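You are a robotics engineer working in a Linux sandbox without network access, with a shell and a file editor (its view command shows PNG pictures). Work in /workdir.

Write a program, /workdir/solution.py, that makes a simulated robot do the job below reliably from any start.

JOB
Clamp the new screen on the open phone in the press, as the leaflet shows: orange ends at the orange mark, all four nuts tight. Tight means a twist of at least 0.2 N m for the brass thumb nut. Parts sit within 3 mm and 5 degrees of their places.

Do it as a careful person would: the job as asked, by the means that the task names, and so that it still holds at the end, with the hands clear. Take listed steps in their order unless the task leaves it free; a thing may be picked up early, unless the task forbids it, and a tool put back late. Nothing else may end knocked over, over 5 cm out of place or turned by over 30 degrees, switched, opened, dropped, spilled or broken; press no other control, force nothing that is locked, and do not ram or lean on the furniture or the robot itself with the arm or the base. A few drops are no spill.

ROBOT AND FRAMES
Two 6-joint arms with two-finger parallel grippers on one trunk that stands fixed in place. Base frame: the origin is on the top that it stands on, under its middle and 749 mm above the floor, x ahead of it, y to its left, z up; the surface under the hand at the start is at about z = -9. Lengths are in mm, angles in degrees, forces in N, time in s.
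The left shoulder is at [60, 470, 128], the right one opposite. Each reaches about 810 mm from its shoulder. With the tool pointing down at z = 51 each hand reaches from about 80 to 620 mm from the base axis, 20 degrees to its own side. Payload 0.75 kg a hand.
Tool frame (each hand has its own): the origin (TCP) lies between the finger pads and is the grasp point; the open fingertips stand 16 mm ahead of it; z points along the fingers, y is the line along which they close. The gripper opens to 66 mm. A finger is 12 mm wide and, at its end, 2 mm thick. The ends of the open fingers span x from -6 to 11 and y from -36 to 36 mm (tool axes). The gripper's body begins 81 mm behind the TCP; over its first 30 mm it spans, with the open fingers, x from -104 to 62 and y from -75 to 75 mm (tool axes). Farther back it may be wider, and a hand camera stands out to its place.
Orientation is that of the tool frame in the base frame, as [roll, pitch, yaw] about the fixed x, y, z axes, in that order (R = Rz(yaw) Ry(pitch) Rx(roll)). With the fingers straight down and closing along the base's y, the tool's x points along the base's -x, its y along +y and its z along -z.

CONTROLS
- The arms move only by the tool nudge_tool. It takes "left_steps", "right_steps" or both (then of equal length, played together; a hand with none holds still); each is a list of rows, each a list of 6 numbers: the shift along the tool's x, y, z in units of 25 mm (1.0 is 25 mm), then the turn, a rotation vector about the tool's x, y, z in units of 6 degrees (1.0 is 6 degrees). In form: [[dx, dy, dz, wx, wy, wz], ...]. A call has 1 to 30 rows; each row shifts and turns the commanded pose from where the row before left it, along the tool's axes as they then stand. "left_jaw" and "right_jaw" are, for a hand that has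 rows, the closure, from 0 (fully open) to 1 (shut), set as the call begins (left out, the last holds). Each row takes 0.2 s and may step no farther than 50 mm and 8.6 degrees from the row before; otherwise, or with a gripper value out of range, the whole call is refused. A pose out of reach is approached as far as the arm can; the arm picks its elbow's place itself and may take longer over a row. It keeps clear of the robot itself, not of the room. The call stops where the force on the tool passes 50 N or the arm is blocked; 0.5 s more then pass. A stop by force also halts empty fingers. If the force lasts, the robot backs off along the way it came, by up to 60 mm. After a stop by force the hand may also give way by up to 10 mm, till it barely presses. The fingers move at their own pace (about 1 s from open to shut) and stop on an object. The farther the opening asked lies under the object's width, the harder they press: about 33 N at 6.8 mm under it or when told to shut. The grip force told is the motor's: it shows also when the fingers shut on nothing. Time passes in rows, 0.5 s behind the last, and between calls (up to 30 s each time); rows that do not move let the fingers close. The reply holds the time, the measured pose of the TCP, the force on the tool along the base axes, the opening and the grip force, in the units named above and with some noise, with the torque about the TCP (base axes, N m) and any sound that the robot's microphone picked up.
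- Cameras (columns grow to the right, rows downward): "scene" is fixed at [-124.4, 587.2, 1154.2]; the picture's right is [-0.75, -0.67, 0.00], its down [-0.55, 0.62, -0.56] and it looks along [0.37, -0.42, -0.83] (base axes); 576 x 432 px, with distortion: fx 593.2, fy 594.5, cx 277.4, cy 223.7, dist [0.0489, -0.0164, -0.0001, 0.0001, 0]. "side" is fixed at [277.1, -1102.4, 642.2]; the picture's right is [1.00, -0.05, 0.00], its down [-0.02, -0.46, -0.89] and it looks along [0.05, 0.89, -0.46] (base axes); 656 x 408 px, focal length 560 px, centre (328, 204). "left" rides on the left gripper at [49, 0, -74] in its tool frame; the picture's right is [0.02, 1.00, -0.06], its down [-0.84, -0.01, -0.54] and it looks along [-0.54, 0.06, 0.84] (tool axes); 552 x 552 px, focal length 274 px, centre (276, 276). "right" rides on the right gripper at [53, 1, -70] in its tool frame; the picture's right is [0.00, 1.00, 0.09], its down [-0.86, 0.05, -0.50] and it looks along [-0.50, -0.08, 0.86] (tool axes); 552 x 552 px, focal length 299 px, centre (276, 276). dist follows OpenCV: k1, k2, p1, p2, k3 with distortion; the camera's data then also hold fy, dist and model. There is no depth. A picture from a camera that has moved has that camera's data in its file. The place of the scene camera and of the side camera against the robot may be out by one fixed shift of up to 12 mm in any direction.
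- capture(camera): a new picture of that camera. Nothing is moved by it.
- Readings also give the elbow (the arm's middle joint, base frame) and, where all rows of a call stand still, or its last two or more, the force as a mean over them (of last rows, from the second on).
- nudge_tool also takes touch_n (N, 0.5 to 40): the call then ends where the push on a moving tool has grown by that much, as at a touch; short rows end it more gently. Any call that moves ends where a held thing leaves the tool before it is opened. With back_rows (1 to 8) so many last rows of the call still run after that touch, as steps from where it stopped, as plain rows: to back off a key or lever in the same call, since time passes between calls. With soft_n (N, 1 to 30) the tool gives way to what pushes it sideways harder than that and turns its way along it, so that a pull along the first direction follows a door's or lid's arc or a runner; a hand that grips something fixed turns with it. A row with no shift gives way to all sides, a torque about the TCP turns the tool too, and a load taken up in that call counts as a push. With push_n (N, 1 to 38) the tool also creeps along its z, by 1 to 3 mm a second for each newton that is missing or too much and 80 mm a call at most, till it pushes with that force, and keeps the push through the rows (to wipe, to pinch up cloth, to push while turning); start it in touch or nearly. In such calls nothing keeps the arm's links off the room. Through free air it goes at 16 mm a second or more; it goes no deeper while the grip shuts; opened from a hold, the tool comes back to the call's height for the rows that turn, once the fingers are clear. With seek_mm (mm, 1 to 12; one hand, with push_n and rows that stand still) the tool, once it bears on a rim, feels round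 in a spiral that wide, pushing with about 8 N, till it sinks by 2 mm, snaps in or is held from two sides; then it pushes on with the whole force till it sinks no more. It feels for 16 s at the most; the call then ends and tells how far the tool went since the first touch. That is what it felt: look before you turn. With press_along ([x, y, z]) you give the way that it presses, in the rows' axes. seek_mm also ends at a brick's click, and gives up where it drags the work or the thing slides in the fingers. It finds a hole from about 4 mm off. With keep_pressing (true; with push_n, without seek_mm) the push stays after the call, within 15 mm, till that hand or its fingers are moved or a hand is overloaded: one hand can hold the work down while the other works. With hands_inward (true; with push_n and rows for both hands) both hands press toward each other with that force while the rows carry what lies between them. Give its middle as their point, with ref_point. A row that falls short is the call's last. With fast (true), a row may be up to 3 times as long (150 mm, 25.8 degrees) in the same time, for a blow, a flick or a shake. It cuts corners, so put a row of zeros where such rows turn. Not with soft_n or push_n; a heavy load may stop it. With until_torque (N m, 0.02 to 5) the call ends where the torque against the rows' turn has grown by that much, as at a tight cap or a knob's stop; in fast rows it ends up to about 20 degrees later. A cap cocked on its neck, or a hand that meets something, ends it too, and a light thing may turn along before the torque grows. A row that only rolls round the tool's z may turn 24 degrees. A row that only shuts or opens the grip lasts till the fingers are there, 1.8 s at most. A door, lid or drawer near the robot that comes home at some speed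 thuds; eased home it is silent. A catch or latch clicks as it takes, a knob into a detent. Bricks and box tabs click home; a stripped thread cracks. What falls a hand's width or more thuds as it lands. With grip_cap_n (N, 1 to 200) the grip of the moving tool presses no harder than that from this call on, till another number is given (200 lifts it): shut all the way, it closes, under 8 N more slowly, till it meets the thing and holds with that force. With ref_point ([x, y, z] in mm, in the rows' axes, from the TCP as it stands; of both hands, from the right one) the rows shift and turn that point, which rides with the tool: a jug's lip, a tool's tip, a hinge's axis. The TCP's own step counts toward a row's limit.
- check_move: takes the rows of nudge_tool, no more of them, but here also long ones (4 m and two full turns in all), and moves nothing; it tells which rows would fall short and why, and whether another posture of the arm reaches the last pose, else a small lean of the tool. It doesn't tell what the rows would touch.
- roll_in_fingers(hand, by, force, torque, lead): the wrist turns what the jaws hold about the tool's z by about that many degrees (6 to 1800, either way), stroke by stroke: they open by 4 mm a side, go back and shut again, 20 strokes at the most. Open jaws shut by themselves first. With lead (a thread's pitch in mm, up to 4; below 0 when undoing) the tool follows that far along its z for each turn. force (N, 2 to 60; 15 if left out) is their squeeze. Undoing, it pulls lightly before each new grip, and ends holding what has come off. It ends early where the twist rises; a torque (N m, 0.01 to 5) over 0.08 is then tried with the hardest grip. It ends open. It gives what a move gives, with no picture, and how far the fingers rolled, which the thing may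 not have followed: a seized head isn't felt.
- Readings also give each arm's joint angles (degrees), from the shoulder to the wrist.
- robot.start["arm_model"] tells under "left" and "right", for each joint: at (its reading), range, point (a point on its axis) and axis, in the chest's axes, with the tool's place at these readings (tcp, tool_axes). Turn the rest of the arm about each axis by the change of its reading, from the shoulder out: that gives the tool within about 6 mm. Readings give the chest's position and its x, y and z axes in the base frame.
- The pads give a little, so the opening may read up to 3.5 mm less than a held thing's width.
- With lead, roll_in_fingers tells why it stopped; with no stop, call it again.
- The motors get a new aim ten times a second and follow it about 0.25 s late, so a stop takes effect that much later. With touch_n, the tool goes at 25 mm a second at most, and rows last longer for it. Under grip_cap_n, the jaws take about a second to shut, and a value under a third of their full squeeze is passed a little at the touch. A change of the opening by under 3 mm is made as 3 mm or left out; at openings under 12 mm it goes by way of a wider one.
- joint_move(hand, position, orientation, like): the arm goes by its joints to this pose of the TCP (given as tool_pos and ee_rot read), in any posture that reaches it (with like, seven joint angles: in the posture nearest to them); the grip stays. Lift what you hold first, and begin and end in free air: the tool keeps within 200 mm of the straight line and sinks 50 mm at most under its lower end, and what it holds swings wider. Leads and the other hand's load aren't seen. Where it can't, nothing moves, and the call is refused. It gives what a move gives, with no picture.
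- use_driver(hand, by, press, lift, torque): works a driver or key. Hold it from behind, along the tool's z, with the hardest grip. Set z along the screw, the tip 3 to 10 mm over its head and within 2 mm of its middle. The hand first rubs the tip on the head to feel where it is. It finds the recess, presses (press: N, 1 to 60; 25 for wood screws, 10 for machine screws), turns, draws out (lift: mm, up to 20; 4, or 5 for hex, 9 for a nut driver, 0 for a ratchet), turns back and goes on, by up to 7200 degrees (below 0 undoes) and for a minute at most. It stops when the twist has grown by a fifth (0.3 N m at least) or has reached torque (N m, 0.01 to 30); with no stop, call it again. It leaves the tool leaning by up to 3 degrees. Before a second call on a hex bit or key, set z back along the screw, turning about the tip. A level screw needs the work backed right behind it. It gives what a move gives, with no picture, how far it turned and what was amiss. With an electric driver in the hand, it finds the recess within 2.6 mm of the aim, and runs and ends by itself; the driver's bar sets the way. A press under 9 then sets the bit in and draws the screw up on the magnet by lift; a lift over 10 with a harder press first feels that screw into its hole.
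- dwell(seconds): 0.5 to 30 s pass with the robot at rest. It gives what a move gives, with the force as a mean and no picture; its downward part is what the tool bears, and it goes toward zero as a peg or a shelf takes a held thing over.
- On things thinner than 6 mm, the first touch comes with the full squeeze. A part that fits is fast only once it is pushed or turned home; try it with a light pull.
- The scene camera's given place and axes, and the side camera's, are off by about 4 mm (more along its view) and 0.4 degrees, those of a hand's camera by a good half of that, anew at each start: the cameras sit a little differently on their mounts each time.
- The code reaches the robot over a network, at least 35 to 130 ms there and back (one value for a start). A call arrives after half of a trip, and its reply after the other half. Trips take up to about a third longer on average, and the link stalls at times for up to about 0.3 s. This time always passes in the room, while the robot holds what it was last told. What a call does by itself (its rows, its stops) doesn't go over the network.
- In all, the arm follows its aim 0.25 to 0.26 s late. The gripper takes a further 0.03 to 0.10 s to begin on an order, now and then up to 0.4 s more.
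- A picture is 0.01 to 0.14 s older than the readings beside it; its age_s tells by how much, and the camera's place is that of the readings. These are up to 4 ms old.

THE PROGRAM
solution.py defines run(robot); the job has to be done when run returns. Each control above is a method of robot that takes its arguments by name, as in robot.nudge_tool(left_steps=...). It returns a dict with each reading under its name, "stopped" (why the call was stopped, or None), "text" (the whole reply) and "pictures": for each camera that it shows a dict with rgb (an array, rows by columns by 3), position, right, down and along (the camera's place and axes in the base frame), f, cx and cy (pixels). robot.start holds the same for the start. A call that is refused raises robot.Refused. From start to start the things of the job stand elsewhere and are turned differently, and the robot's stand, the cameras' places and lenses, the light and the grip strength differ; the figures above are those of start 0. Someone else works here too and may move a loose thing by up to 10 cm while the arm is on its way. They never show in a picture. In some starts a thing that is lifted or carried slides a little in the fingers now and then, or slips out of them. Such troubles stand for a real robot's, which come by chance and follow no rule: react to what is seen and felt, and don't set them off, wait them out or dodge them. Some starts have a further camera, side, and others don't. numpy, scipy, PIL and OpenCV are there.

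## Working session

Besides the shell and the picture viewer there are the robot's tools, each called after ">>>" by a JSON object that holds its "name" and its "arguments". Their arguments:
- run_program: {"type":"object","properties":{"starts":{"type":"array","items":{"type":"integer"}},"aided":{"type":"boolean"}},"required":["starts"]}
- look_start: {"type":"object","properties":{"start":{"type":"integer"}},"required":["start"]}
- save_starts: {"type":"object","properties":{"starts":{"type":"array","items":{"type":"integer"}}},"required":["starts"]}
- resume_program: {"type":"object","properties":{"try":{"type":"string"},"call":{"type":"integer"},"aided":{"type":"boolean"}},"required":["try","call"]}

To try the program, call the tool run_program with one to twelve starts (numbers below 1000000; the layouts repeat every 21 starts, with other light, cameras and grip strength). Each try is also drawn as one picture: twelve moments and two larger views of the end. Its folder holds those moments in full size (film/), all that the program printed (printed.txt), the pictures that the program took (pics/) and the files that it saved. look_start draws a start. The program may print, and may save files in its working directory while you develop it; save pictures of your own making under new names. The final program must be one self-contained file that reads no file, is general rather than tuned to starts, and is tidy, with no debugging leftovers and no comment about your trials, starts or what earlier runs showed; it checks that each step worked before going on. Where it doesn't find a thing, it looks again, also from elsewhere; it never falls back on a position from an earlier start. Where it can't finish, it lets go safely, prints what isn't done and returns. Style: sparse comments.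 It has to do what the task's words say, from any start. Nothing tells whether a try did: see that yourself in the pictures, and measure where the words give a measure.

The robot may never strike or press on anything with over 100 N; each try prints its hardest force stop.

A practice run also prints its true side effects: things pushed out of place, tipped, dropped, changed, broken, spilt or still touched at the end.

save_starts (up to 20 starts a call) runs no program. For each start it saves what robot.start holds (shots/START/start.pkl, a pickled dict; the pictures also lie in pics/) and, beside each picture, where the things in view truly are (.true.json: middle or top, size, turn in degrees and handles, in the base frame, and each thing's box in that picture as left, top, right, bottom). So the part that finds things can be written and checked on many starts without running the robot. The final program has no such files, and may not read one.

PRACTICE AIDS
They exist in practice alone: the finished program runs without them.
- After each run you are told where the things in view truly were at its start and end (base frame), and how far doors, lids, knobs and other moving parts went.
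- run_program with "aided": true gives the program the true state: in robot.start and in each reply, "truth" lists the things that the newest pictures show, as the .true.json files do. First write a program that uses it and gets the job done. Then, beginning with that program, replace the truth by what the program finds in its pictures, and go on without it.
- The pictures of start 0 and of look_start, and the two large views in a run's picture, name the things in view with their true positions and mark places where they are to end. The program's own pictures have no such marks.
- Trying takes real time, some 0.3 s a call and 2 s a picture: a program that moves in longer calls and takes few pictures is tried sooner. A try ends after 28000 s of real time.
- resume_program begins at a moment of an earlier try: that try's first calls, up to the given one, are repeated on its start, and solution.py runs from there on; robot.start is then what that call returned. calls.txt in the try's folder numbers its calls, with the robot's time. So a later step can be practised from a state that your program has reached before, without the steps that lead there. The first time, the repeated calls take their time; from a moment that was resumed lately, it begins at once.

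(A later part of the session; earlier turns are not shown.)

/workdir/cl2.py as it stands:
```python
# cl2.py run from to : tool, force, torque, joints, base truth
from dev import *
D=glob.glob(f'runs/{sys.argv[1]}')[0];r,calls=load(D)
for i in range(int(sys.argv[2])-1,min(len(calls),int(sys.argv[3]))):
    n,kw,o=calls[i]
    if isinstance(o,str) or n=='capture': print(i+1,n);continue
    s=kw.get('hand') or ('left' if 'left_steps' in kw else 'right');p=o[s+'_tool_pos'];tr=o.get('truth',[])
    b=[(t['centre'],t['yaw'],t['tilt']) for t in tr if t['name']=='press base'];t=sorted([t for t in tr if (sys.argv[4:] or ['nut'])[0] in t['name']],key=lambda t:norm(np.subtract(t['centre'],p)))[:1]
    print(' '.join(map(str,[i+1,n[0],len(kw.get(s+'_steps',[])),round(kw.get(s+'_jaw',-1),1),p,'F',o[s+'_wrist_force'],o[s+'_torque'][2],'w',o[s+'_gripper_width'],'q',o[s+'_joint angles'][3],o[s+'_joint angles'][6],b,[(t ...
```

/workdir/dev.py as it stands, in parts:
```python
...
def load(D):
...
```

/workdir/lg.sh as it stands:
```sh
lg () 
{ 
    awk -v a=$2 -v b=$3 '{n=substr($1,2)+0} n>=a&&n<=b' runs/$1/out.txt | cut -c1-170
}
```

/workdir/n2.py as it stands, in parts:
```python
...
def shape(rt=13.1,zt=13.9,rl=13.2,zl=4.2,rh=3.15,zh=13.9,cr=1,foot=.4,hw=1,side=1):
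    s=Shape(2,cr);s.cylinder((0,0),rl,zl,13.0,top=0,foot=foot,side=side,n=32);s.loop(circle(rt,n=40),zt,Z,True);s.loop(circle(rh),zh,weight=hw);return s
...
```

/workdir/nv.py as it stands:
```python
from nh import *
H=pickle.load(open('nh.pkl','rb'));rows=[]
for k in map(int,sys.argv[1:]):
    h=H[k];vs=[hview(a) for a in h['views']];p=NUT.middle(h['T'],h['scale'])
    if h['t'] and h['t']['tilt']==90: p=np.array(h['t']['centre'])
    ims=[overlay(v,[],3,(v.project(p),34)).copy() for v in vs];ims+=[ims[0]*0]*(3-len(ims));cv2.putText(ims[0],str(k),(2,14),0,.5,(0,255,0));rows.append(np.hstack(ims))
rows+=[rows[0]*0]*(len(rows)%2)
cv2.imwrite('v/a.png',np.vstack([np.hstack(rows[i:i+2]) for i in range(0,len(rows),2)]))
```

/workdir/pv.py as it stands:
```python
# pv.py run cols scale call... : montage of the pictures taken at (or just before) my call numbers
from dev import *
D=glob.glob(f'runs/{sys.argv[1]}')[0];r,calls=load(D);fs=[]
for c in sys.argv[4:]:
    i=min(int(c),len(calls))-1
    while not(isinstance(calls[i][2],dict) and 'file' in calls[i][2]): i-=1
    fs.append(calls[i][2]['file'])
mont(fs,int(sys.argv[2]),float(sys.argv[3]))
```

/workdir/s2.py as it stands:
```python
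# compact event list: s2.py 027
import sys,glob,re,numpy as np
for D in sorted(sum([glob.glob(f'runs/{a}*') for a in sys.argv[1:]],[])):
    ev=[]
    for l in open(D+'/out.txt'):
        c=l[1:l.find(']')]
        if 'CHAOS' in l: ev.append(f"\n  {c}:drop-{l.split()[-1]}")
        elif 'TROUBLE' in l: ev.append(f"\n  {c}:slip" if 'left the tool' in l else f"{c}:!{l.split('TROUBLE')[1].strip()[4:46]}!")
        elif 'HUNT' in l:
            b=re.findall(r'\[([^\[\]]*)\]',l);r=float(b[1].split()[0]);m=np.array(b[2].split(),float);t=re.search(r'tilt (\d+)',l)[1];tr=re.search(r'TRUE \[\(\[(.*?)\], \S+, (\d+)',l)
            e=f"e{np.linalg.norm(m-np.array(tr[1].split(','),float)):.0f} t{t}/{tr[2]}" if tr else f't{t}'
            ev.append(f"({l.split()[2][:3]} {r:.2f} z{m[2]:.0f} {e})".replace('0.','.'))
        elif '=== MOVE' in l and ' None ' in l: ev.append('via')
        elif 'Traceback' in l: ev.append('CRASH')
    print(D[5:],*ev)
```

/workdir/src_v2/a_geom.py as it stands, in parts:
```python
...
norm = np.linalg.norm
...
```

>>> {"name": "run_program", "arguments": {"starts": [150,151,152,153,154,155,156,157,158,159], "aided": true}}

```text
start 150: the program ran to its end; ended at 1993 s after 1294 calls; force stops 0; side effects: none; picture: runs/030_start150/film.png
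truly, at the start (base frame, mm): press base middle [343.0, 36.0, 26.0], turned -88.0 degrees; blue end nest middle [653.0, 293.0, 10.0], turned -77.0 degrees; blue end nest middle [356.0, 302.0, 10.0], turned -7.0 degrees; red bed block middle [444.0, 340.0, -1.0], turned 157.0 degrees; open phone body middle [272.0, -231.0, 10.0], turned 100.0 degrees; new screen middle [359.0, -204.0, 8.0], turned -92.0 degrees; green rubber pad middle [483.0, 20.0, -1.0], turned -91.0 degrees; pressure plate middle [441.0, -184.0, 10.0], turned 88.0 degrees; black cross bar middle [218.0, -27.0, 0.0], turned -8.0 degrees; black cross bar middle [234.0, 399.0, 0.0], turned 6.0 degrees; brass thumb nut middle [251.0, 200.0, 2.0], turned -85.0 degrees; brass thumb nut middle [199.0, 210.0, 2.0], turned -67.0 degrees; brass thumb nut middle [293.0, 267.0, 2.0], turned 82.0 degrees; brass thumb nut middle [452.0, 278.0, 2.0], turned -136.0 degrees; phone frame middle [408.0, -432.0, 11.0], turned -83.0 degrees; green main board middle [336.0, -487.0, 8.0], turned -83.0 degrees
truly, at the end (base frame, mm): press base middle [344.0, 36.0, 26.0], turned -87.0 degrees; blue end nest middle [347.0, -22.0, 23.0], turned -87.0 degrees; blue end nest middle [342.0, 93.0, 23.0], turned 92.0 degrees; red bed block middle [344.0, 36.0, 13.0], turned -87.0 degrees; open phone body middle [345.0, 36.0, 20.0], turned -88.0 degrees; new screen middle [344.0, 36.0, 25.0], turned -88.0 degrees; green rubber pad middle [345.0, 36.0, 30.0], turned -88.0 degrees; pressure plate middle [344.0, 36.0, 37.0], turned -88.0 degrees; black cross bar middle [346.0, -1.0, 45.0], turned 92.0 degrees; black cross bar middle [342.0, 72.0, 45.0], turned -88.0 degrees; brass thumb nut middle [391.0, 1.0, 56.0],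 turned -167.0 degrees; brass thumb nut middle [297.0, 71.0, 56.0], turned -81.0 degrees; brass thumb nut middle [388.0, 75.0, 56.0], turned -68.0 degrees; brass thumb nut middle [300.0, -3.0, 56.0], turned 148.0 degrees; green main board middle [336.0, -487.0, 8.0], turned -83.0 degrees; brown link board middle [265.0, -448.0, 7.0], turned -83.0 degrees

start 151: the program ran to its end; ended at 1806 s after 1332 calls; force stops 3, the hardest at 58 N; side effects: none; picture: runs/030_start151/film.png
truly, at the start (base frame, mm): press base middle [244.0, 12.0, 27.0], turned -77.0 degrees; blue end nest middle [492.0, 245.0, 11.0], turned -73.0 degrees; blue end nest middle [388.0, 412.0, 11.0], turned 5.0 degrees; red bed block middle [343.0, 130.0, 1.0], turned 38.0 degrees; open phone body middle [443.0, -220.0, 11.0], turned -64.0 degrees; new screen middle [348.0, -212.0, 9.0], turned 82.0 degrees; green rubber pad middle [488.0, 6.0, 1.0], turned -97.0 degrees; pressure plate middle [256.0, -210.0, 11.0], turned -75.0 degrees; black cross bar middle [397.0, -29.0, 2.0], turned -164.0 degrees; black cross bar middle [552.0, 322.0, 2.0], turned 122.0 degrees; brass thumb nut middle [280.0, 163.0, 4.0], turned -68.0 degrees; brass thumb nut middle [210.0, 219.0, 4.0], turned 27.0 degrees; brass thumb nut middle [355.0, 303.0, 4.0], turned 160.0 degrees; brass thumb nut middle [308.0, 331.0, 4.0], turned -17.0 degrees; ribbed rest middle [350.0, -213.0, 3.0], turned -91.0 degrees; leaflet middle [630.0, -18.0, 123.0], turned -96.0 degrees
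truly, at the end (base frame, mm): press base middle [245.0, 11.0, 27.0], turned -77.0 degrees; blue end nest middle [257.0, -44.0, 24.0], turned -77.0 degrees; blue end nest middle [233.0, 66.0, 24.0], turned 101.0 degrees; red bed block middle [245.0, 12.0, 14.0], turned -77.0 degrees; open phone body middle [245.0, 10.0, 21.0], turned -77.0 degrees; new screen middle [245.0, 11.0, 26.0], turned -77.0 degrees; green rubber pad middle [244.0, 10.0, 31.0], turned -78.0 degrees; pressure plate middle [244.0, 10.0, 38.0], turned -78.0 degrees; black cross bar middle [238.0, 45.0, 45.0], turned 103.0 degrees; black cross bar middle [252.0, -24.0, 45.0], turned 103.0 degrees; brass thumb nut middle [280.0, 163.0, 4.0], turned -68.0 degrees; brass thumb nut middle [210.0, 219.0, 4.0], turned 27.0 degrees; brass thumb nut middle [292.0, 98.0, 11.0], turned 168.0 degrees; brass thumb nut middle [296.0, -14.0, 56.0], turned 50.0 degrees; ribbed rest middle [350.0, -213.0, 3.0], turned -91.0 degrees; green camera middle [165.0, 622.0, 14.0], turned -148.0 degrees
Stopped, as a nut could not be fitted. Not done: nut.

start 152: the program ran to its end; ended at 2823 s after 1629 calls; force stops 0; side effects: none; picture: runs/030_start152/film.png
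truly, at the start (base frame, mm): press base middle [235.0, 20.0, 23.0], turned 13.0 degrees; blue end nest middle [276.0, 169.0, 6.0], turned -60.0 degrees; blue end nest middle [431.0, 215.0, 6.0], turned 56.0 degrees; red bed block middle [468.0, 352.0, -5.0], turned 97.0 degrees; open phone body middle [316.0, -234.0, 6.0], turned 103.0 degrees; new screen middle [389.0, -196.0, 4.0], turned -77.0 degrees; green rubber pad middle [468.0, -3.0, -5.0], turned -68.0 degrees; pressure plate middle [474.0, -165.0, 6.0], turned -65.0 degrees; black cross bar middle [314.0, 454.0, -5.0], turned 16.0 degrees; black cross bar middle [162.0, 182.0, -5.0], turned 19.0 degrees; brass thumb nut middle [81.0, 298.0, -2.0], turned -80.0 degrees; brass thumb nut middle [151.0, 318.0, -2.0], turned -52.0 degrees; brass thumb nut middle [267.0, 232.0, -2.0], turned -111.0 degrees; brass thumb nut middle [303.0, 278.0, -2.0], turned 74.0 degrees; ribbed rest middle [391.0, -194.0, -3.0], turned -73.0 degrees; frame glue carton middle [593.0, 412.0, 29.0], turned -115.0 degrees
truly, at the end (base frame, mm): press base middle [235.0, 19.0, 23.0], turned 13.0 degrees; blue end nest middle [175.0, 5.0, 20.0], turned -167.0 degrees; blue end nest middle [296.0, 33.0, 20.0], turned 13.0 degrees; red bed block middle [235.0, 19.0, 9.0], turned 13.0 degrees; open phone body middle [236.0, 20.0, 17.0], turned 13.0 degrees; new screen middle [236.0, 19.0, 22.0], turned 13.0 degrees; green rubber pad middle [236.0, 20.0, 27.0], turned -167.0 degrees; pressure plate middle [236.0, 19.0, 35.0], turned 12.0 degrees; black cross bar middle [274.0, 28.0, 43.0], turned -168.0 degrees; black cross bar middle [197.0, 10.0, 43.0], turned 13.0 degrees; brass thumb nut middle [81.0, 298.0, -2.0],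 turned -80.0 degrees; brass thumb nut middle [284.0, -20.0, 55.0], turned 82.0 degrees; brass thumb nut middle [376.0, 399.0, 5.0], turned -47.0 degrees; brass thumb nut middle [208.0, -37.0, 55.0], turned 71.0 degrees; white sim reader middle [306.0, -512.0, 3.0], turned -70.0 degrees; brown link board middle [343.0, -453.0, 2.0], turned -70.0 degrees
Stopped, as a nut was not found. Not done: nut.

start 153: the program ran to its end; ended at 2146 s after 1479 calls; force stops 0; side effects: none; picture: runs/030_start153/film.png
truly, at the start (base frame, mm): press base middle [290.0, -45.0, 22.0], turned -88.0 degrees; blue end nest middle [62.0, 233.0, 5.0], turned 19.0 degrees; blue end nest middle [388.0, 216.0, 5.0], turned -162.0 degrees; red bed block middle [379.0, 335.0, -6.0], turned 51.0 degrees; open phone body middle [362.0, -242.0, 5.0], turned 108.0 degrees; new screen middle [256.0, -245.0, 3.0], turned -95.0 degrees; green rubber pad middle [423.0, -44.0, -6.0], turned -94.0 degrees; pressure plate middle [156.0, -233.0, 5.0], turned 96.0 degrees; black cross bar middle [141.0, -8.0, -5.0], turned -152.0 degrees; black cross bar middle [348.0, 104.0, -5.0], turned 112.0 degrees; brass thumb nut middle [225.0, 137.0, -3.0], turned -47.0 degrees; brass thumb nut middle [206.0, 248.0, -3.0], turned 112.0 degrees; brass thumb nut middle [327.0, 163.0, -3.0], turned -175.0 degrees; brass thumb nut middle [285.0, 301.0, -3.0], turned -90.0 degrees; leaflet middle [579.0, -55.0, 133.0], turned -94.0 degrees; frame glue carton middle [584.0, 320.0, 60.0], turned -30.0 degrees
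truly, at the end (base frame, mm): press base middle [300.0, -46.0, 22.0], turned -92.0 degrees; blue end nest middle [298.0, -106.0, 19.0], turned -92.0 degrees; blue end nest middle [302.0, 14.0, 19.0], turned 88.0 degrees; red bed block middle [300.0, -45.0, 8.0], turned 88.0 degrees; open phone body middle [301.0, -46.0, 16.0], turned -92.0 degrees; new screen middle [300.0, -46.0, 21.0], turned -92.0 degrees; green rubber pad middle [300.0, -46.0, 26.0], turned 88.0 degrees; pressure plate middle [299.0, -47.0, 33.0], turned 88.0 degrees; black cross bar middle [299.0, -84.0, 41.0], turned 88.0 degrees; black cross bar middle [301.0, -9.0, 41.0], turned 88.0 degrees; brass thumb nut middle [347.0, -86.0, 53.0], turned -45.0 degrees; brass thumb nut middle [349.0, -9.0, 53.0], turned 164.0 degrees; brass thumb nut middle [254.0, -6.0, 53.0], turned -107.0 degrees; brass thumb nut middle [252.0, -83.0, 53.0], turned -21.0 degrees; white phone battery middle [315.0, -462.0, 4.0], turned -85.0 degrees; brown link board middle [256.0, -502.0, 1.0], turned -85.0 degrees

start 154: the program ran to its end; ended at 1726 s after 1160 calls; force stops 0; side effects: none; picture: runs/030_start154/film.png
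truly, at the start (base frame, mm): press base middle [272.0, 36.0, 27.0], turned -152.0 degrees; blue end nest middle [47.0, 150.0, 10.0], turned -14.0 degrees; blue end nest middle [529.0, 275.0, 10.0], turned -82.0 degrees; red bed block middle [397.0, 98.0, -1.0], turned 150.0 degrees; open phone body middle [264.0, -217.0, 10.0], turned -107.0 degrees; new screen middle [350.0, -229.0, 8.0], turned -99.0 degrees; green rubber pad middle [468.0, -40.0, -1.0], turned -93.0 degrees; pressure plate middle [443.0, -237.0, 10.0], turned -70.0 degrees; black cross bar middle [381.0, -65.0, 0.0], turned -166.0 degrees; black cross bar middle [450.0, 188.0, 0.0], turned 7.0 degrees; brass thumb nut middle [331.0, 258.0, 2.0], turned -41.0 degrees; brass thumb nut middle [158.0, 362.0, 2.0], turned -143.0 degrees; brass thumb nut middle [393.0, 202.0, 2.0], turned 126.0 degrees; brass thumb nut middle [223.0, 263.0, 2.0], turned -176.0 degrees; ribbed rest middle [352.0, -227.0, 1.0], turned -96.0 degrees; frame glue carton middle [651.0, 336.0, 41.0], turned -64.0 degrees
truly, at the end (base frame, mm): press base middle [272.0, 36.0, 27.0], turned -152.0 degrees; blue end nest middle [326.0, 63.0, 24.0], turned 28.0 degrees; blue end nest middle [219.0, 7.0, 24.0], turned -153.0 degrees; red bed block middle [272.0, 35.0, 14.0], turned -152.0 degrees; open phone body middle [273.0, 36.0, 21.0], turned -152.0 degrees; new screen middle [272.0, 35.0, 26.0], turned -152.0 degrees; green rubber pad middle [272.0, 36.0, 31.0], turned -152.0 degrees; pressure plate middle [273.0, 36.0, 38.0], turned -152.0 degrees; black cross bar middle [238.0, 18.0, 47.0], turned 28.0 degrees; black cross bar middle [306.0, 54.0, 47.0], turned -153.0 degrees; brass thumb nut middle [284.0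, 96.0, 58.0], turned -70.0 degrees; brass thumb nut middle [216.0, 60.0, 58.0], turned 50.0 degrees; brass thumb nut middle [328.0, 11.0, 58.0], turned 134.0 degrees; brass thumb nut middle [260.0, -24.0, 58.0], turned 19.0 degrees; brown link board middle [303.0, -428.0, 7.0], turned -114.0 degrees; green main board middle [350.0, -498.0, 8.0], turned -114.0 degrees

start 155: the program ran to its end; ended at 1852 s after 1239 calls; force stops 0; side effects: none; picture: runs/030_start155/film.png
truly, at the start (base frame, mm): press base middle [280.0, 91.0, 25.0], turned -81.0 degrees; blue end nest middle [351.0, 365.0, 8.0], turned -29.0 degrees; blue end nest middle [439.0, 348.0, 8.0], turned -131.0 degrees; red bed block middle [406.0, 258.0, -2.0], turned -120.0 degrees; open phone body middle [237.0, -162.0, 8.0], turned -88.0 degrees; new screen middle [325.0, -176.0, 5.0], turned 82.0 degrees; green rubber pad middle [403.0, 69.0, -2.0], turned -96.0 degrees; pressure plate middle [423.0, -182.0, 7.0], turned -96.0 degrees; black cross bar middle [132.0, -11.0, -2.0], turned -41.0 degrees; black cross bar middle [36.0, 296.0, -2.0], turned -119.0 degrees; brass thumb nut middle [228.0, 319.0, 1.0], turned -72.0 degrees; brass thumb nut middle [173.0, 353.0, 1.0], turned -76.0 degrees; brass thumb nut middle [205.0, 249.0, 1.0], turned -155.0 degrees; brass thumb nut middle [236.0, 418.0, 1.0], turned 21.0 degrees; green main board middle [375.0, -453.0, 8.0], turned -95.0 degrees; phone frame middle [455.0, -415.0, 11.0], turned -95.0 degrees
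truly, at the end (base frame, mm): press base middle [281.0, 91.0, 25.0], turned -81.0 degrees; blue end nest middle [271.0, 149.0, 22.0], turned 99.0 degrees; blue end nest middle [290.0, 33.0, 22.0], turned -81.0 degrees; red bed block middle [280.0, 91.0, 11.0], turned -81.0 degrees; open phone body middle [280.0, 91.0, 19.0], turned -81.0 degrees; new screen middle [280.0, 90.0, 23.0], turned -81.0 degrees; green rubber pad middle [280.0, 90.0, 28.0], turned 98.0 degrees; pressure plate middle [280.0, 90.0, 35.0], turned -81.0 degrees; black cross bar middle [275.0, 127.0, 44.0], turned -81.0 degrees; black cross bar middle [287.0, 53.0, 44.0], turned 99.0 degrees; brass thumb nut middle [332.0, 61.0, 55.0], turned -147.0 degrees; brass thumb nut middle [229.0, 120.0, 55.0], turned -139.0 degrees; brass thumb nut middle [320.0, 135.0, 55.0], turned 136.0 degrees; brass thumb nut middle [241.0, 46.0, 55.0], turned -113.0 degrees; white sim reader middle [256.0, -437.0, 7.0], turned -95.0 degrees; brown link board middle [313.0, -402.0, 6.0], turned -95.0 degrees

start 156: the program ran to its end; ended at 1566 s after 1020 calls; force stops 0; side effects: none; picture: runs/030_start156/film.png
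truly, at the start (base frame, mm): press base middle [320.0, 12.0, 32.0], turned -88.0 degrees; blue end nest middle [153.0, -98.0, 14.0], turned -117.0 degrees; blue end nest middle [408.0, 400.0, 14.0], turned 167.0 degrees; red bed block middle [160.0, 12.0, 4.0], turned 68.0 degrees; open phone body middle [184.0, -256.0, 14.0], turned -102.0 degrees; new screen middle [278.0, -249.0, 12.0], turned 89.0 degrees; green rubber pad middle [447.0, 27.0, 4.0], turned -88.0 degrees; pressure plate middle [355.0, -254.0, 14.0], turned -94.0 degrees; black cross bar middle [223.0, 202.0, 4.0], turned -24.0 degrees; black cross bar middle [217.0, 401.0, 4.0], turned -82.0 degrees; brass thumb nut middle [111.0, 118.0, 7.0], turned 128.0 degrees; brass thumb nut middle [338.0, 247.0, 7.0], turned -108.0 degrees; brass thumb nut middle [403.0, 145.0, 7.0], turned 163.0 degrees; brass thumb nut middle [300.0, 282.0, 7.0], turned 134.0 degrees; leaflet middle [603.0, 33.0, 142.0], turned -88.0 degrees; ribbed rest middle [272.0, -248.0, 5.0], turned -97.0 degrees
truly, at the end (base frame, mm): press base middle [327.0, 13.0, 32.0], turned -87.0 degrees; blue end nest middle [330.0, -49.0, 29.0], turned -87.0 degrees; blue end nest middle [324.0, 74.0, 29.0], turned 93.0 degrees; red bed block middle [326.0, 13.0, 18.0], turned -86.0 degrees; open phone body middle [327.0, 13.0, 26.0], turned -87.0 degrees; new screen middle [327.0, 13.0, 31.0], turned -87.0 degrees; green rubber pad middle [326.0, 12.0, 36.0], turned 93.0 degrees; pressure plate middle [327.0, 13.0, 43.0], turned 93.0 degrees; black cross bar middle [324.0, 51.0, 51.0], turned 93.0 degrees; black cross bar middle [330.0, -27.0, 51.0], turned 93.0 degrees; brass thumb nut middle [281.0, -29.0, 63.0], turned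 -89.0 degrees; brass thumb nut middle [276.0, 49.0, 63.0], turned -153.0 degrees; brass thumb nut middle [373.0, 55.0, 63.0], turned 61.0 degrees; brass thumb nut middle [378.0, -23.0, 63.0], turned 33.0 degrees; brown link board middle [283.0, -444.0, 11.0], turned -101.0 degrees; green main board middle [337.0, -497.0, 13.0], turned -101.0 degrees

start 157: the program ran to its end; ended at 2393 s after 1586 calls; force stops 0; side effects: press pad was dropped, not set down; picture: runs/030_start157/film.png
truly, at the start (base frame, mm): press base middle [369.0, -19.0, 33.0], turned -95.0 degrees; blue end nest middle [263.0, 168.0, 15.0], turned -81.0 degrees; blue end nest middle [539.0, 241.0, 15.0], turned -168.0 degrees; red bed block middle [434.0, 342.0, 3.0], turned 85.0 degrees; open phone body middle [242.0, -192.0, 13.0], turned 77.0 degrees; new screen middle [339.0, -213.0, 11.0], turned 83.0 degrees; green rubber pad middle [482.0, -45.0, 3.0], turned -95.0 degrees; pressure plate middle [436.0, -222.0, 13.0], turned -98.0 degrees; black cross bar middle [237.0, -1.0, 4.0], turned -176.0 degrees; black cross bar middle [395.0, 131.0, 4.0], turned 98.0 degrees; brass thumb nut middle [127.0, 241.0, 7.0], turned 162.0 degrees; brass thumb nut middle [265.0, 281.0, 7.0], turned -3.0 degrees; brass thumb nut middle [384.0, 261.0, 7.0], turned -125.0 degrees; brass thumb nut middle [455.0, 214.0, 7.0], turned 24.0 degrees; ribbed rest middle [337.0, -208.0, 4.0], turned -97.0 degrees; frame glue carton middle [613.0, 385.0, 45.0], turned -31.0 degrees
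truly, at the end (base frame, mm): press base middle [369.0, -18.0, 33.0], turned -95.0 degrees; blue end nest middle [364.0, -82.0, 30.0], turned -94.0 degrees; blue end nest middle [375.0, 45.0, 30.0], turned 84.0 degrees; red bed block middle [369.0, -17.0, 18.0], turned -95.0 degrees; open phone body middle [370.0, -18.0, 26.0], turned -95.0 degrees; new screen middle [369.0, -18.0, 31.0], turned -95.0 degrees; green rubber pad middle [371.0, -19.0, 37.0], turned -95.0 degrees; pressure plate middle [370.0, -18.0, 45.0], turned 84.0 degrees; black cross bar middle [366.0, -58.0, 53.0], turned 85.0 degrees; black cross bar middle [374.0, 21.0, 53.0], turned -95.0 degrees; brass thumb nut middle [323.0, 27.0, 66.0], turned -65.0 degrees; brass thumb nut middle [423.0, 18.0, 66.0], turned -60.0 degrees; brass thumb nut middle [315.0, -54.0, 66.0], turned 147.0 degrees; brass thumb nut middle [416.0, -63.0, 66.0], turned -136.0 degrees; brown link board middle [290.0, -440.0, 10.0], turned -79.0 degrees; green main board middle [364.0, -474.0, 11.0], turned -79.0 degrees

start 158: the program ran to its end; ended at 2023 s after 1209 calls; force stops 0; side effects: press nut3 was dropped, not set down; picture: runs/030_start158/film.png
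truly, at the start (base frame, mm): press base middle [304.0, -51.0, 31.0], turned -175.0 degrees; blue end nest middle [378.0, 145.0, 13.0], turned -80.0 degrees; blue end nest middle [75.0, 323.0, 13.0], turned -72.0 degrees; red bed block middle [333.0, 333.0, 1.0], turned 149.0 degrees; open phone body middle [431.0, -232.0, 12.0], turned 84.0 degrees; new screen middle [349.0, -235.0, 9.0], turned -97.0 degrees; green rubber pad middle [449.0, 20.0, 1.0], turned -89.0 degrees; pressure plate middle [266.0, -233.0, 11.0], turned -95.0 degrees; black cross bar middle [202.0, 73.0, 2.0], turned -70.0 degrees; black cross bar middle [434.0, 295.0, 2.0], turned 156.0 degrees; brass thumb nut middle [184.0, 289.0, 5.0], turned 83.0 degrees; brass thumb nut middle [241.0, 356.0, 5.0], turned -55.0 degrees; brass thumb nut middle [281.0, 210.0, 5.0], turned -18.0 degrees; brass thumb nut middle [300.0, 280.0, 5.0], turned 46.0 degrees; ribbed rest middle [354.0, -232.0, 2.0], turned -85.0 degrees; leaflet middle [608.0, -3.0, 137.0], turned -92.0 degrees
truly, at the end (base frame, mm): press base middle [304.0, -51.0, 31.0], turned -175.0 degrees; blue end nest middle [367.0, -46.0, 27.0], turned 5.0 degrees; blue end nest middle [241.0, -56.0, 27.0], turned -175.0 degrees; red bed block middle [304.0, -50.0, 16.0], turned 4.0 degrees; open phone body middle [303.0, -50.0, 24.0], turned -175.0 degrees; new screen middle [303.0, -51.0, 29.0], turned -175.0 degrees; green rubber pad middle [305.0, -51.0, 35.0], turned 5.0 degrees; pressure plate middle [304.0, -51.0, 42.0], turned -175.0 degrees; black cross bar middle [344.0, -48.0, 51.0], turned 5.0 degrees; black cross bar middle [263.0, -53.0, 51.0], turned 4.0 degrees; brass thumb nut middle [184.0, 289.0, 5.0], turned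 83.0 degrees; brass thumb nut middle [366.0, 363.0, 12.0], turned -91.0 degrees; brass thumb nut middle [283.0, 202.0, 5.0], turned -7.0 degrees; brass thumb nut middle [323.0, 127.0, 5.0], turned 127.0 degrees; brown link board middle [290.0, -462.0, 8.0], turned -88.0 degrees; white phone battery middle [359.0, -425.0, 10.0], turned -88.0 degrees
Stopped, as a nut was not found. Not done: nut.

start 159: the program ran to its end; ended at 1930 s after 1250 calls; force stops 0; side effects: none; picture: runs/030_start159/film.png
truly, at the start (base frame, mm): press base middle [178.0, -32.0, 26.0], turned -72.0 degrees; blue end nest middle [312.0, -35.0, 8.0], turned -69.0 degrees; blue end nest middle [391.0, 354.0, 8.0], turned -170.0 degrees; red bed block middle [223.0, 160.0, -4.0], turned -1.0 degrees; open phone body middle [434.0, -217.0, 8.0], turned 104.0 degrees; new screen middle [353.0, -229.0, 5.0], turned -77.0 degrees; green rubber pad middle [415.0, 6.0, -4.0], turned -99.0 degrees; pressure plate middle [272.0, -255.0, 7.0], turned 92.0 degrees; black cross bar middle [99.0, 319.0, -3.0], turned -23.0 degrees; black cross bar middle [109.0, 132.0, -3.0], turned -88.0 degrees; brass thumb nut middle [343.0, 133.0, 0.0], turned 58.0 degrees; brass thumb nut middle [244.0, 359.0, 0.0], turned -172.0 degrees; brass thumb nut middle [295.0, 213.0, 0.0], turned 64.0 degrees; brass thumb nut middle [288.0, 272.0, 0.0], turned -111.0 degrees; leaflet middle [579.0, 12.0, 123.0], turned -89.0 degrees; ribbed rest middle [350.0, -229.0, -2.0], turned -69.0 degrees
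truly, at the end (base frame, mm): press base middle [178.0, -32.0, 26.0], turned -72.0 degrees; blue end nest middle [198.0, -92.0, 23.0], turned -72.0 degrees; blue end nest middle [158.0, 29.0, 23.0], turned 108.0 degrees; red bed block middle [178.0, -31.0, 11.0], turned -73.0 degrees; open phone body middle [178.0, -32.0, 19.0], turned -72.0 degrees; new screen middle [178.0, -31.0, 24.0], turned -72.0 degrees; green rubber pad middle [178.0, -31.0, 30.0], turned -72.0 degrees; pressure plate middle [178.0, -31.0, 37.0], turned -72.0 degrees; black cross bar middle [165.0, 6.0, 46.0], turned 108.0 degrees; black cross bar middle [190.0, -69.0, 46.0], turned 108.0 degrees; brass thumb nut middle [118.0, -8.0, 58.0], turned -117.0 degrees; brass thumb nut middle [238.0, -55.0, 58.0], turned 54.0 degrees; brass thumb nut middle [143.0, -85.0, 58.0], turned 180.0 degrees; brass thumb nut middle [213.0, 22.0, 58.0], turned 37.0 degrees; brown link board middle [310.0, -445.0, 5.0], turned -66.0 degrees; white sim reader middle [274.0, -503.0, 6.0], turned -66.0 degrees
```

```bash
cd /workdir; python3 s2.py 030 | cut -c1-520
```

```text
030_start150 154:!thing is in the left arm's way! 168:!thing is in the left arm's way! 182:!thing is in the left arm's way! 433:!bar is not where it was! (bar .71 z1 e3 t179/0) (bar .71 z2 e4 t179/0) 
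  655:drop-nut (nut .77 z6 e5 t1/0) 
  845:drop-nut (nut .66 z12 e4 t91/90) (nut .73 z13 e5 t88/90) via 
  895:drop-nut (nut .64 z5 e90 t180/90) (nut .78 z6 e89 t179/90) via via
030_start151 89:!bed has been moved! 
  217:slip (pho .81 z15 e4 t1/0) 
  288:slip (scr .69 z40 e2 t0/0) 
  649:drop-nut (nut .66 z12 e2 t128/127) (nut .67 z12 e2 t128/127) via 683:!thing is in the left arm's way! via 697:!thing is in the left arm's way! via 710:!thing is in the left arm's way! via 724:!thing is in the left arm's way! via 749:!left arm stopped (stopped (left hand): the! via 763:!thing is in the left arm's way! via 777:!thing is in the left arm's way! via 791:!thing is in the left arm's way! via 805:!thing is in the left arm's way! via 819:!thing is in the left arm's way! via 833:!thing is in the left a
030_start152 
  554:drop-nut (nut .84 z1 e4 t0/0) 
  588:drop-nut (nut .77 z0 e5 t180/180) (nut .79 z-0 e4 t180/180) via 
  631:drop-nut (nut .78 z0 e110 t180/180) (nut .78 z-0 e110 t180/180) via 665:!thing is in the left arm's way! via via 699:!nut is not where it was! (nut .30 z-7 e12 t1/90) (nut .29 z-2 e7 t20/90) (nut .29 z-2 e7 t20/90) (nut .32 z-5 e10 t0/90) (nut .25 z3 e4 t1/90) (nut .29 z5 e5 t5/90) (nut .29 z2 e4 t21/90) (nut .33 z4 e3 t0/90) 826:!nut is not where it was! (nut .27 z5 e4 t2/90) (nut .30 z-2 e7 t22/90) (nut .30 z3 e4 t3/90) (nut .36 z5 e5 t0/90) 870:!nut is not where it was! (nut .28 z4 e4 t1/90) (nut .29 z-3 e
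030_start153 (nes .67 z7 e3 t0/0) via 
  471:drop-nut (nut .76 z1 e5 t2/0) 
  505:drop-nut (nut .76 z1 e5 t5/0) 
  540:drop-nut (nut .81 z1 e6 t3/0) 
  601:slip 
  659:slip via 
  1319:slip
030_start154 
  245:slip (scr .79 z2 e4 t2/2) 
  277:slip (scr .71 z-1 e3 t1/0) (scr .74 z-1 e4 t1/0) 
  525:drop-nut (nut .65 z9 e3 t90/90) (nut .61 z8 e5 t90/90) via 
  714:drop-nut (nut .80 z4 e4 t1/0) via 
  1030:drop-nut (nut .80 z2 e4 t4/0)
030_start155 119:!nest has been moved! 126:!nest has been moved! 
  335:slip (pla .72 z6 e6 t3/0) 
  488:drop-nut (nut .79 z1 e7 t179/180) (nut .79 z1 e5 t179/180) via 
  538:drop-nut (nut .82 z1 e5 t180/180) (nut .80 z-0 e5 t179/180) via 
  583:drop-nut (nut .79 z-0 e5 t180/180) (nut .80 z0 e6 t180/180) via via via 
  1069:slip (nut .64 z7 e4 t90/90) (nut .61 z7 e4 t90/90) via
030_start156 
  542:drop-nut (nut .72 z5 e107 t180/0) (nut .78 z5 e106 t179/0) via via via 
  886:drop-nut (nut .81 z6 e4 t3/0)
030_start157 
  252:slip (scr .66 z12 e5 t11/12) 285:!fingers do not get round the screen! 308:!fingers do not get round the screen! 332:!fingers do not get round the screen! 354:!fingers do not get round the screen! 379:!fingers do not get round the screen! 399:!fingers do not get round the screen! 422:!fingers do not get round the screen! 446:!fingers do not get round the screen! 467:!fingers do not get round the screen! 492:!fingers do not get round the screen! 515:!fingers do not get round the screen! 535:!fingers do not get
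  627:slip 646:!pad is not where it was! (pad .78 z38 e5 t1/0) (pad .76 z37 e5 t1/0) 
  799:drop-nut (nut .78 z22 e4 t1/0) via 
  981:drop-nut (nut .81 z7 e1 t5/0) (nut .81 z6 e3 t1/0) 
  1030:drop-nut (nut .28 z8 e361 t1/90) (nut .47 z14 e232 t0/90) (nut .16 z18 e318 t57/90) (nut .62 z14 e2 t90/90) (nut .65 z14 e2 t90/90) via via
030_start158 
  462:drop-nut (nut .82 z7 e7 t2/0) 
  496:drop-nut (nut .83 z6 e7 t0/0) 
  529:drop-nut (nut .79 z6 e289 t180/0) (nut .78 z5 e290 t180/0) via 572:!grip missed the nut! via via 607:!nut is not where it was! (nut .27 z2 e16 t0/90) (nut .28 z13 e7 t3/90) (nut .32 z12 e7 t1/90) (nut .30 z11 e8 t3/90) (nut .28 z10 e8 t4/90) (nut .27 z13 e7 t3/90) (nut .33 z13 e7 t1/90) (nut .29 z13 e7 t3/90) (nut .64 z10 e521 t90/90) (nut .37 z2 e568 t90/90) (nut .22 z9 e568 t90/90) (nut .16 z9 e658 t2/90) (nut .60 z10 e487 t90/90) (nut .25 z7 e524 t90/90) (nut .23 z6 e9 t0/90) (nut .29 z11 e8 t4/90) (nut .2
030_start159 457:!nut has shifted in the fingers! (nut .76 z1 e5 t0/0) 
  690:slip 
  713:drop-nut (nut .74 z50 e5 t1/0) 
  755:drop-nut (nut .73 z50 e5 t1/0)
```

```bash
cd /workdir && export OMP_NUM_THREADS=1; python3 nh.py | grep -E '030_start(151|152|158)' | awk '{print $1,$2,$3}' | awk '!/:[0-9][0-9] /' | tr '\n' ';'; . ./lg.sh; echo; lg 030_start150 140 200 | cut -c1-150 | head -32; lg 030_start157 262 600 | grep -E 'MOVE|grasp|HUNT|width' | cut -c1-130 | tail -22
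```

```text
155 030_start151:2 664;156 030_start151:3 674;157 030_start152:0 568;158 030_start152:1 602;159 030_start152:2 612;160 030_start152:3 645;161 030_start152:4 655;162 030_start152:5 712;163 030_start152:6 722;164 030_start152:7 732;165 030_start152:8 739;166 030_start152:9 794;246 030_start158:0 476;247 030_start158:1 510;248 030_start158:2 543;249 030_start158:3 553;250 030_start158:4 620;251 030_start158:5 630;252 030_start158:6 640;253 030_start158:7 647;254 030_start158:8 702;255 030_start158:9 712;
[140] base 0.58 0.27 108 [ 0.18 -0.54  0.13 -0.65  0.15 -0.1 ]
[140] load [0.64 0.64] 86 [-0.04 -0.08  0.02 -0.06 -0.01  0.05] 8.1
[140] down 0.0 [-0.23 -0.62  0.66 -0.14  0.02  0.26] [0.2, 1.1, 4.5] TRUE [-0.8 -1.   0.7] yaw 0 tilt 0 base [343.0, 36.0] -88.0
[145] base 0.64 0.51 276 [-0.15  0.3   0.11 -0.25 -0.31  0.  ]
[145] CONFIRM nest 0.6 [ 0.07 -0.89  0.58  0.08  0.19  0.26] TRUE [-0.8 -1.   0.7] yaw 0 tilt 0 base [343.0, 36.0] -88.0
[145] rss 286
[145] stopover 39.73472926606288 40.130557617921376
[145] === MOVE nest [649.35 289.72  -3.38] 0 0 left (270, -8, 0, 9) 39.7 226.6
[149] locate nest 0.78 0.74 152 [ 0.57  2.88  0.77 -0.18  0.38  0.61]
[152] locate nest 0.81 0.74 125 [-0.3   0.02  0.08  0.14  0.26  0.06]
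[154] TROUBLE something is in the left arm's way
[158] rss 286
[158] stopover 46.40060324625409 46.40060324625409
[158] === MOVE nest [652.24 290.07  -2.52] 0 0 left (90, 15, 0, -9) 46.4 242.9
[163] locate nest 0.74 0.42 160 [ 0.69 -0.79 -0.08 -0.09  0.18 -0.22]
[166] locate nest 0.77 0.49 144 [ 0.04  0.38 -0.49  0.06  0.2   0.17]
[168] TROUBLE something is in the left arm's way
[172] rss 286
[172] stopover 53.30886069071869 55.312898445608575
[172] === MOVE nest [652.   289.27  -3.09] 0 0 left (270, -15, 0, 9) 53.3 268.3
[177] locate nest 0.77 0.72 156 [-0.1   0.55  0.8  -0.19  0.41 -0.19]
[180] locate nest 0.82 0.66 127 [-0.05 -0.    0.21  0.02  0.34  0.15]
[182] TROUBLE something is in the left arm's way
[186] rss 286
[186] stopover 56.05690197386292 56.368359867678215
[186] === MOVE nest [652.5  289.54  -2.07] 0 0 left (90, 8, 0, -9) 56.1 292.4
[191] locate nest 0.78 0.64 164 [-0.66 -1.46 -0.39  0.02  0.23 -0.21]
[194] locate nest 0.78 0.48 139 [ 0.58  0.02 -1.1   0.1   0.24  0.05]
[197] locate nest 0.78 0.45 124 [0.23 0.68 0.32 0.23 0.23 0.11]
[199] at grasp [-0.42  0.18  0.03 -0.06  0.13  0.07] [-9.8, 2.8, -0.4]
[200] width 8.1 9.1 24.2
[357] === MOVE screen [ 350.25 -136.65   10.96] 13 0 right (180, 0, 18, 0) 39.0 490.5
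[379] at grasp [ 0.95 -0.43 -8.64  0.26  0.2  -0.04] [-5.3, -6.7, 20.5]
[382] === MOVE screen [ 351.6  -136.54   11.05] 13 0 right (180, 0, -18, 0) 43.7 520.0
[399] at grasp [ 0.84 -0.51 -8.24  0.23  0.3  -0.03] [-6.8, -8.3, 16.8]
[402] === MOVE screen [ 352.19 -135.4    10.95] 13 0 right (0, 0, -18, 0) 44.0 538.6
[422] at grasp [-0.8   0.94 -7.4  -0.24 -0.3   0.04] [-2.0, -5.5, 18.7]
[425] === MOVE screen [ 353.98 -135.3    11.3 ] 13 0 right (0, 0, 18, 0) 49.7 566.0
[446] at grasp [-1.18  0.77 -7.25 -0.27 -0.3  -0.03] [-1.5, -4.8, 16.8]
[449] === MOVE screen [ 355.34 -134.78   12.09] 13 0 right (180, 0, 0, 0) 54.6 587.4
[467] at grasp [ 0.21 -0.03 -7.35 -0.03  0.23 -0.06] [-8.2, -9.6, 17.4]
[470] === MOVE screen [ 357.38 -134.09   11.44] 13 0 right (180, 15, 0, 0) 63.1 613.0
[492] at grasp [ 1.47 -0.2  -8.46  0.5   0.57  0.15] [-0.6, -4.8, 15.3]
[495] === MOVE screen [ 358.98 -133.55   11.49] 13 0 right (0, 0, 0, 0) 65.7 635.9
[515] at grasp [-0.96  0.98 -7.82 -0.11 -0.17 -0.16] [-2.6, -7.6, 15.9]
[518] === MOVE screen [ 357.8  -133.48   11.64] 13 0 right (0, -15, 0, 0) 69.3 664.5
[535] at grasp [ 0.03  0.14 -8.24 -0.48 -0.15  0.2 ] [-2.1, -5.6, 15.1]
[538] === MOVE screen [ 358.7 -132.9   12. ] 13 0 right (180, -8, 0, 0) 72.8 682.7
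[557] at grasp [ 1.2  -0.84 -8.3   0.31  0.28 -0.36] [-12.2, -19.7, 17.0]
[560] === MOVE screen [ 359.08 -132.75   11.5 ] 14 0 right (0, -8, 18, 0) 78.8 708.2
[579] at grasp [-1.75 -1.51 -1.63  0.03 -0.02  0.09] [0.2, -1.4, 5.4]
[580] width 61.2 61.7 19.3
[600] === MOVE pad [472.74 -48.37  -1.03] 0 0 right (180, -8, 0, 0) 31.7 756.8
```

```bash
cd /workdir && export OMP_NUM_THREADS=1; python3 nv.py 155 162 163 250 && cp v/a.png v/b.png; python3 pv.py 030_start157 3 0.75 272 372 462; python3 - <<'E'
import cv2,numpy as np
a=cv2.imread('/workdir/v/a.png');b=cv2.imread('/workdir/v/b.png');a=cv2.resize(a,(b.shape[1],a.shape[0]*b.shape[1]//a.shape[1]));cv2.imwrite('/workdir/v/a.png',np.vstack([b,a]))
E
python3 cl2.py 030_start150 151 156 | cut -c1-200; python3 cl2.py 030_start151 678 686 | cut -c1-200
```

```text
151 j 0 -1 [643.6 296.3 78.7] F [-9.5 3.7 2.3] -0.14 w 23.3 q 40.5 -149.3 [343 36 26] -88 0 [452 278 2] -136 0
152 capture
153 n 3 -1 [646.4 291.3 69] F [-10.3 5.7 11.5] -0.56 w 23.3 q 42.2 -150.3 [343 36 26] -88 0 [452 278 2] -136 0
154 j 0 -1 [649.7 288.5 69.5] F [-18.6 7.8 15.9] -0.84 w 23.3 q 41.5 -150.9 [343 36 26] -88 0 [452 278 2] -136 0
155 j 0 -1 [649.5 288.5 69.8] F [1.3 -0.4 0.7] -0.13 w 23.3 q 41.5 -151 [343 36 26] -88 0 [452 278 2] -136 0
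156 n 4 0.5 [649.6 288.5 69.8] F [1.3 -0.3 0.4] -07 w 31.4 q 41.5 -151 [343 36 26] -88 0 [452 278 2] -136 0
678 capture
679 n 4 -1 [251.1 104.5 69.3] F [-0.5 -0.7 1] 01 w 32.8 q 105.9 119.1 [244 12 27] -77 0 [292 98 11] 169 127
680 j 0 -1 [261.6 106.4 57.7] F [0.1 -0.4 2.6] 0 w 32.8 q 106.7 120.5 [244 12 27] -77 0 [292 98 11] 169 127
681 capture
682 n 3 -1 [270.1 106.4 46.7] F [-4.9 2 9.5] 06 w 32.4 q 107.1 118.3 [244 12 27] -77 0 [292 98 11] 169 127
683 j 0 -1 [271.2 105.5 46.8] F [-8.8 6.6 21.6] -04 w 31.2 q 107.2 117.3 [244 12 27] -77 0 [292 98 11] 169 127
684 j 0 -1 [274.5 107.2 43.1] F [1.8 -2.7 -1.1] -03 w 32.8 q 107.2 117.1 [244 12 27] -77 0 [292 98 11] 169 127
685 n 4 0.4 [273.4 108.7 43.3] F [0.6 -0.6 -1.7] -0.16 w 38.2 q 107.3 117.1 [244 12 27] -77 0 [292 98 11] 169 127
686 n 6 -1 [245.3 104.8 78.5] F [0.7 -0.1 -3.4] -05 w 38.6 q 105.8 115.4 [244 12 27] -77 0 [292 98 11] 169 127
```

View /workdir/v/a.png

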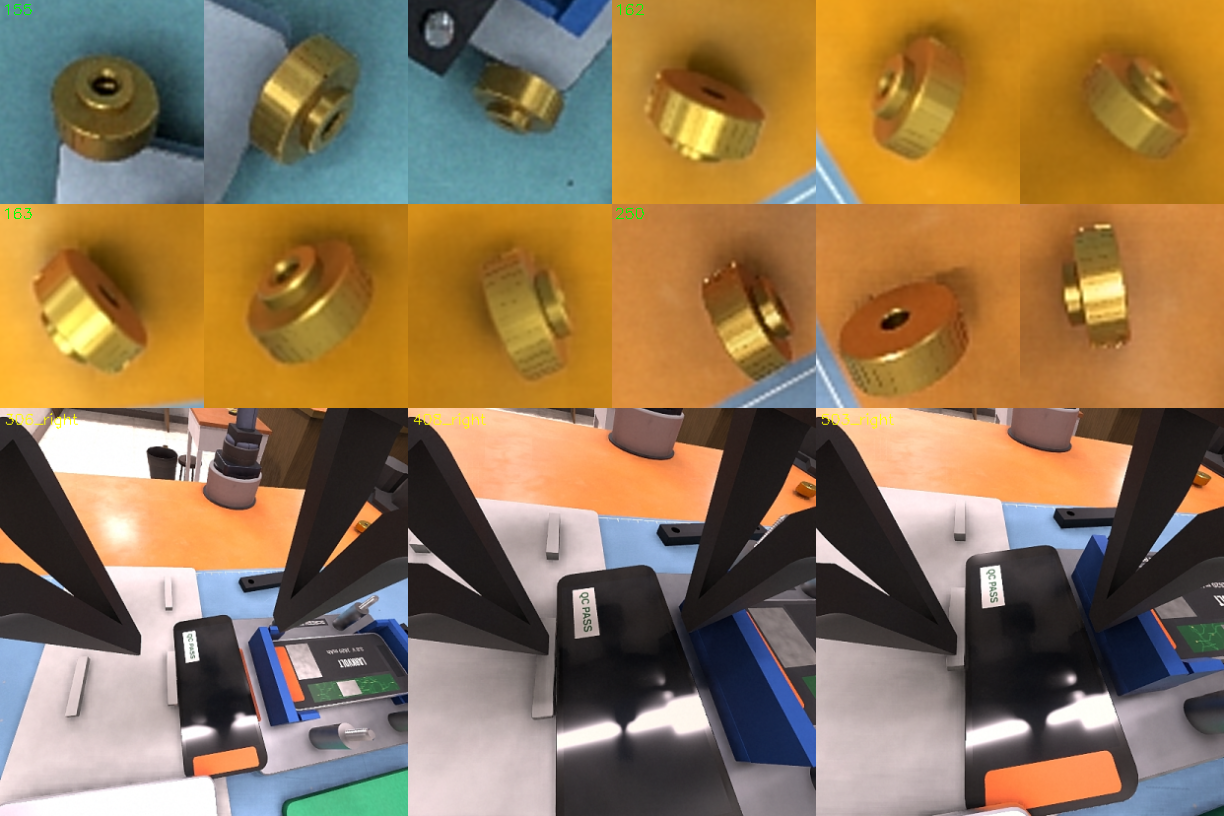

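```bash
cd /workdir && export OMP_NUM_THREADS=1; grep -h carton runs/030_start150/out.txt runs/025_start3/out.txt | cut -c1-100; grep -h 'MOVE nest' runs/025_start3/out.txt | cut -c1-100; python3 - <<'E'
import pickle
st,calls=pickle.load(open('runs/030_start150/calls.pkl','rb'));seen={}
for i,(n,kw,o) in enumerate(calls[:260]):
    if n=='capture':
        for t in o.get('truth',[]):
            if t['name'] in('leaflet','frame glue carton') or (t['centre'][0]>520 and 100<t['centre'][1]<520): seen.setdefault((t['name'],tuple(t['centre']),t['yaw'],tuple(t['size']),t.get('tilt')),i)
for k,i in seen.items(): print(i,k)
E
python3 pv.py 030_start150 3 0.75 149 152 166
```

```text
[80] carton 0.36 [179. 126.  92.] [604.48 445.03] 79
[123] === MOVE nest [357.04 299.98  -4.  ] 0 1 left (90, 0, 0, 0) 0.0 203.2
[156] === MOVE nest [655.18 289.5   -4.43] 0 0 left (90, 8, 0, -18) 31.5 246.3
7 ('blue end nest', (653.0, 293.0, 10.0), -77.0, (24.0, 68.0, 28.0), 0)
16 ('leaflet', (639.0, 24.0, 132.0), -90.0, (432.0, 198.0, 273.0), 0)
85 ('frame glue carton', (613.0, 453.0, 31.0), -103.0, (152.0, 92.0, 71.0), 0)
202 ('blue end nest', (654.0, 293.0, 116.0), -78.0, (24.0, 68.0, 28.0), 11)
247 ('leaflet', (650.0, 8.0, 132.0), -91.0, (432.0, 198.0, 273.0), 0)
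```

View /workdir/v/a.png

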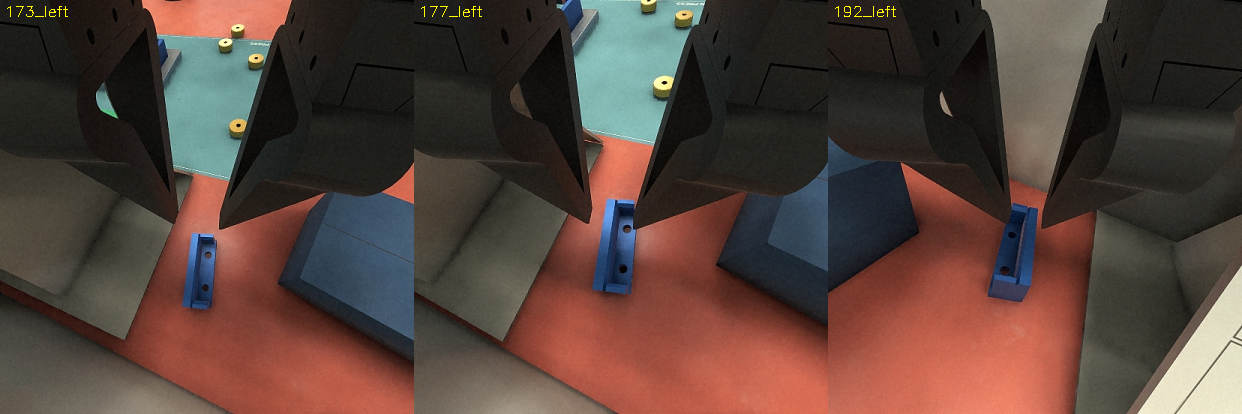

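```bash
cd /workdir && cat > by.py <<'E'
import pickle,glob,sys,numpy as np
KIT=('press base','blue end nest','red bed block','open phone body','new screen','green rubber pad','pressure plate','black cross bar','brass thumb nut')
for D in sorted(sum([glob.glob(f'runs/{a}*/calls.pkl') for a in sys.argv[1:]],[])):
    st,calls=pickle.load(open(D,'rb'));first={};ev={};multi=set()
    for i,(n,kw,o) in enumerate(calls):
        if n!='capture' or isinstance(o,str): continue
        names=[t['name'] for t in o.get('truth',[])];multi|={x for x in names if names.count(x)>1}
        for t in o.get('truth',[]):
            if t['name'] in KIT: continue
            d=np.linalg.norm(np.subtract(t['centre'],first.setdefault(t['name'],t['centre'])))
            if d>2.5: ev[t['name']]=(ev.get(t['name'],(i,))[0],round(d))
    ev={k:v for k,v in ev.items() if k not in multi}
    if ev: print(D.split('/')[1],ev)
E
python3 by.py 021 022 023 024 025 027 029 030 | cut -c1-160; grep -c "in the .* way" runs/02[1-9]*/out.txt runs/030*/out.txt | grep -v ':0' | tr '\n' ' '
```

```text
029_start127 {'leaflet': (923, 167)}
030_start150 {'leaflet': (247, 19)}
030_start156 {'leaflet': (922, 7)}
030_start157 {'ribbed rest': (361, 7)}
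runs/021_start11/out.txt:1 runs/021_start2/out.txt:1 runs/021_start4/out.txt:1 runs/025_start10/out.txt:1 runs/025_start15/out.txt:1 runs/025_start18/out.txt:1 runs/028_start123/out.txt:6 runs/028_start127/out.txt:2 runs/028_start128/out.txt:30 runs/028_start131/out.txt:14 runs/028_start136/out.txt:34 runs/028_start138/out.txt:36 runs/028_start145/out.txt:1 runs/029_start127/out.txt:10 runs/030_start150/out.txt:3 runs/030_start151/out.txt:36 runs/030_start152/out.txt:1 
```

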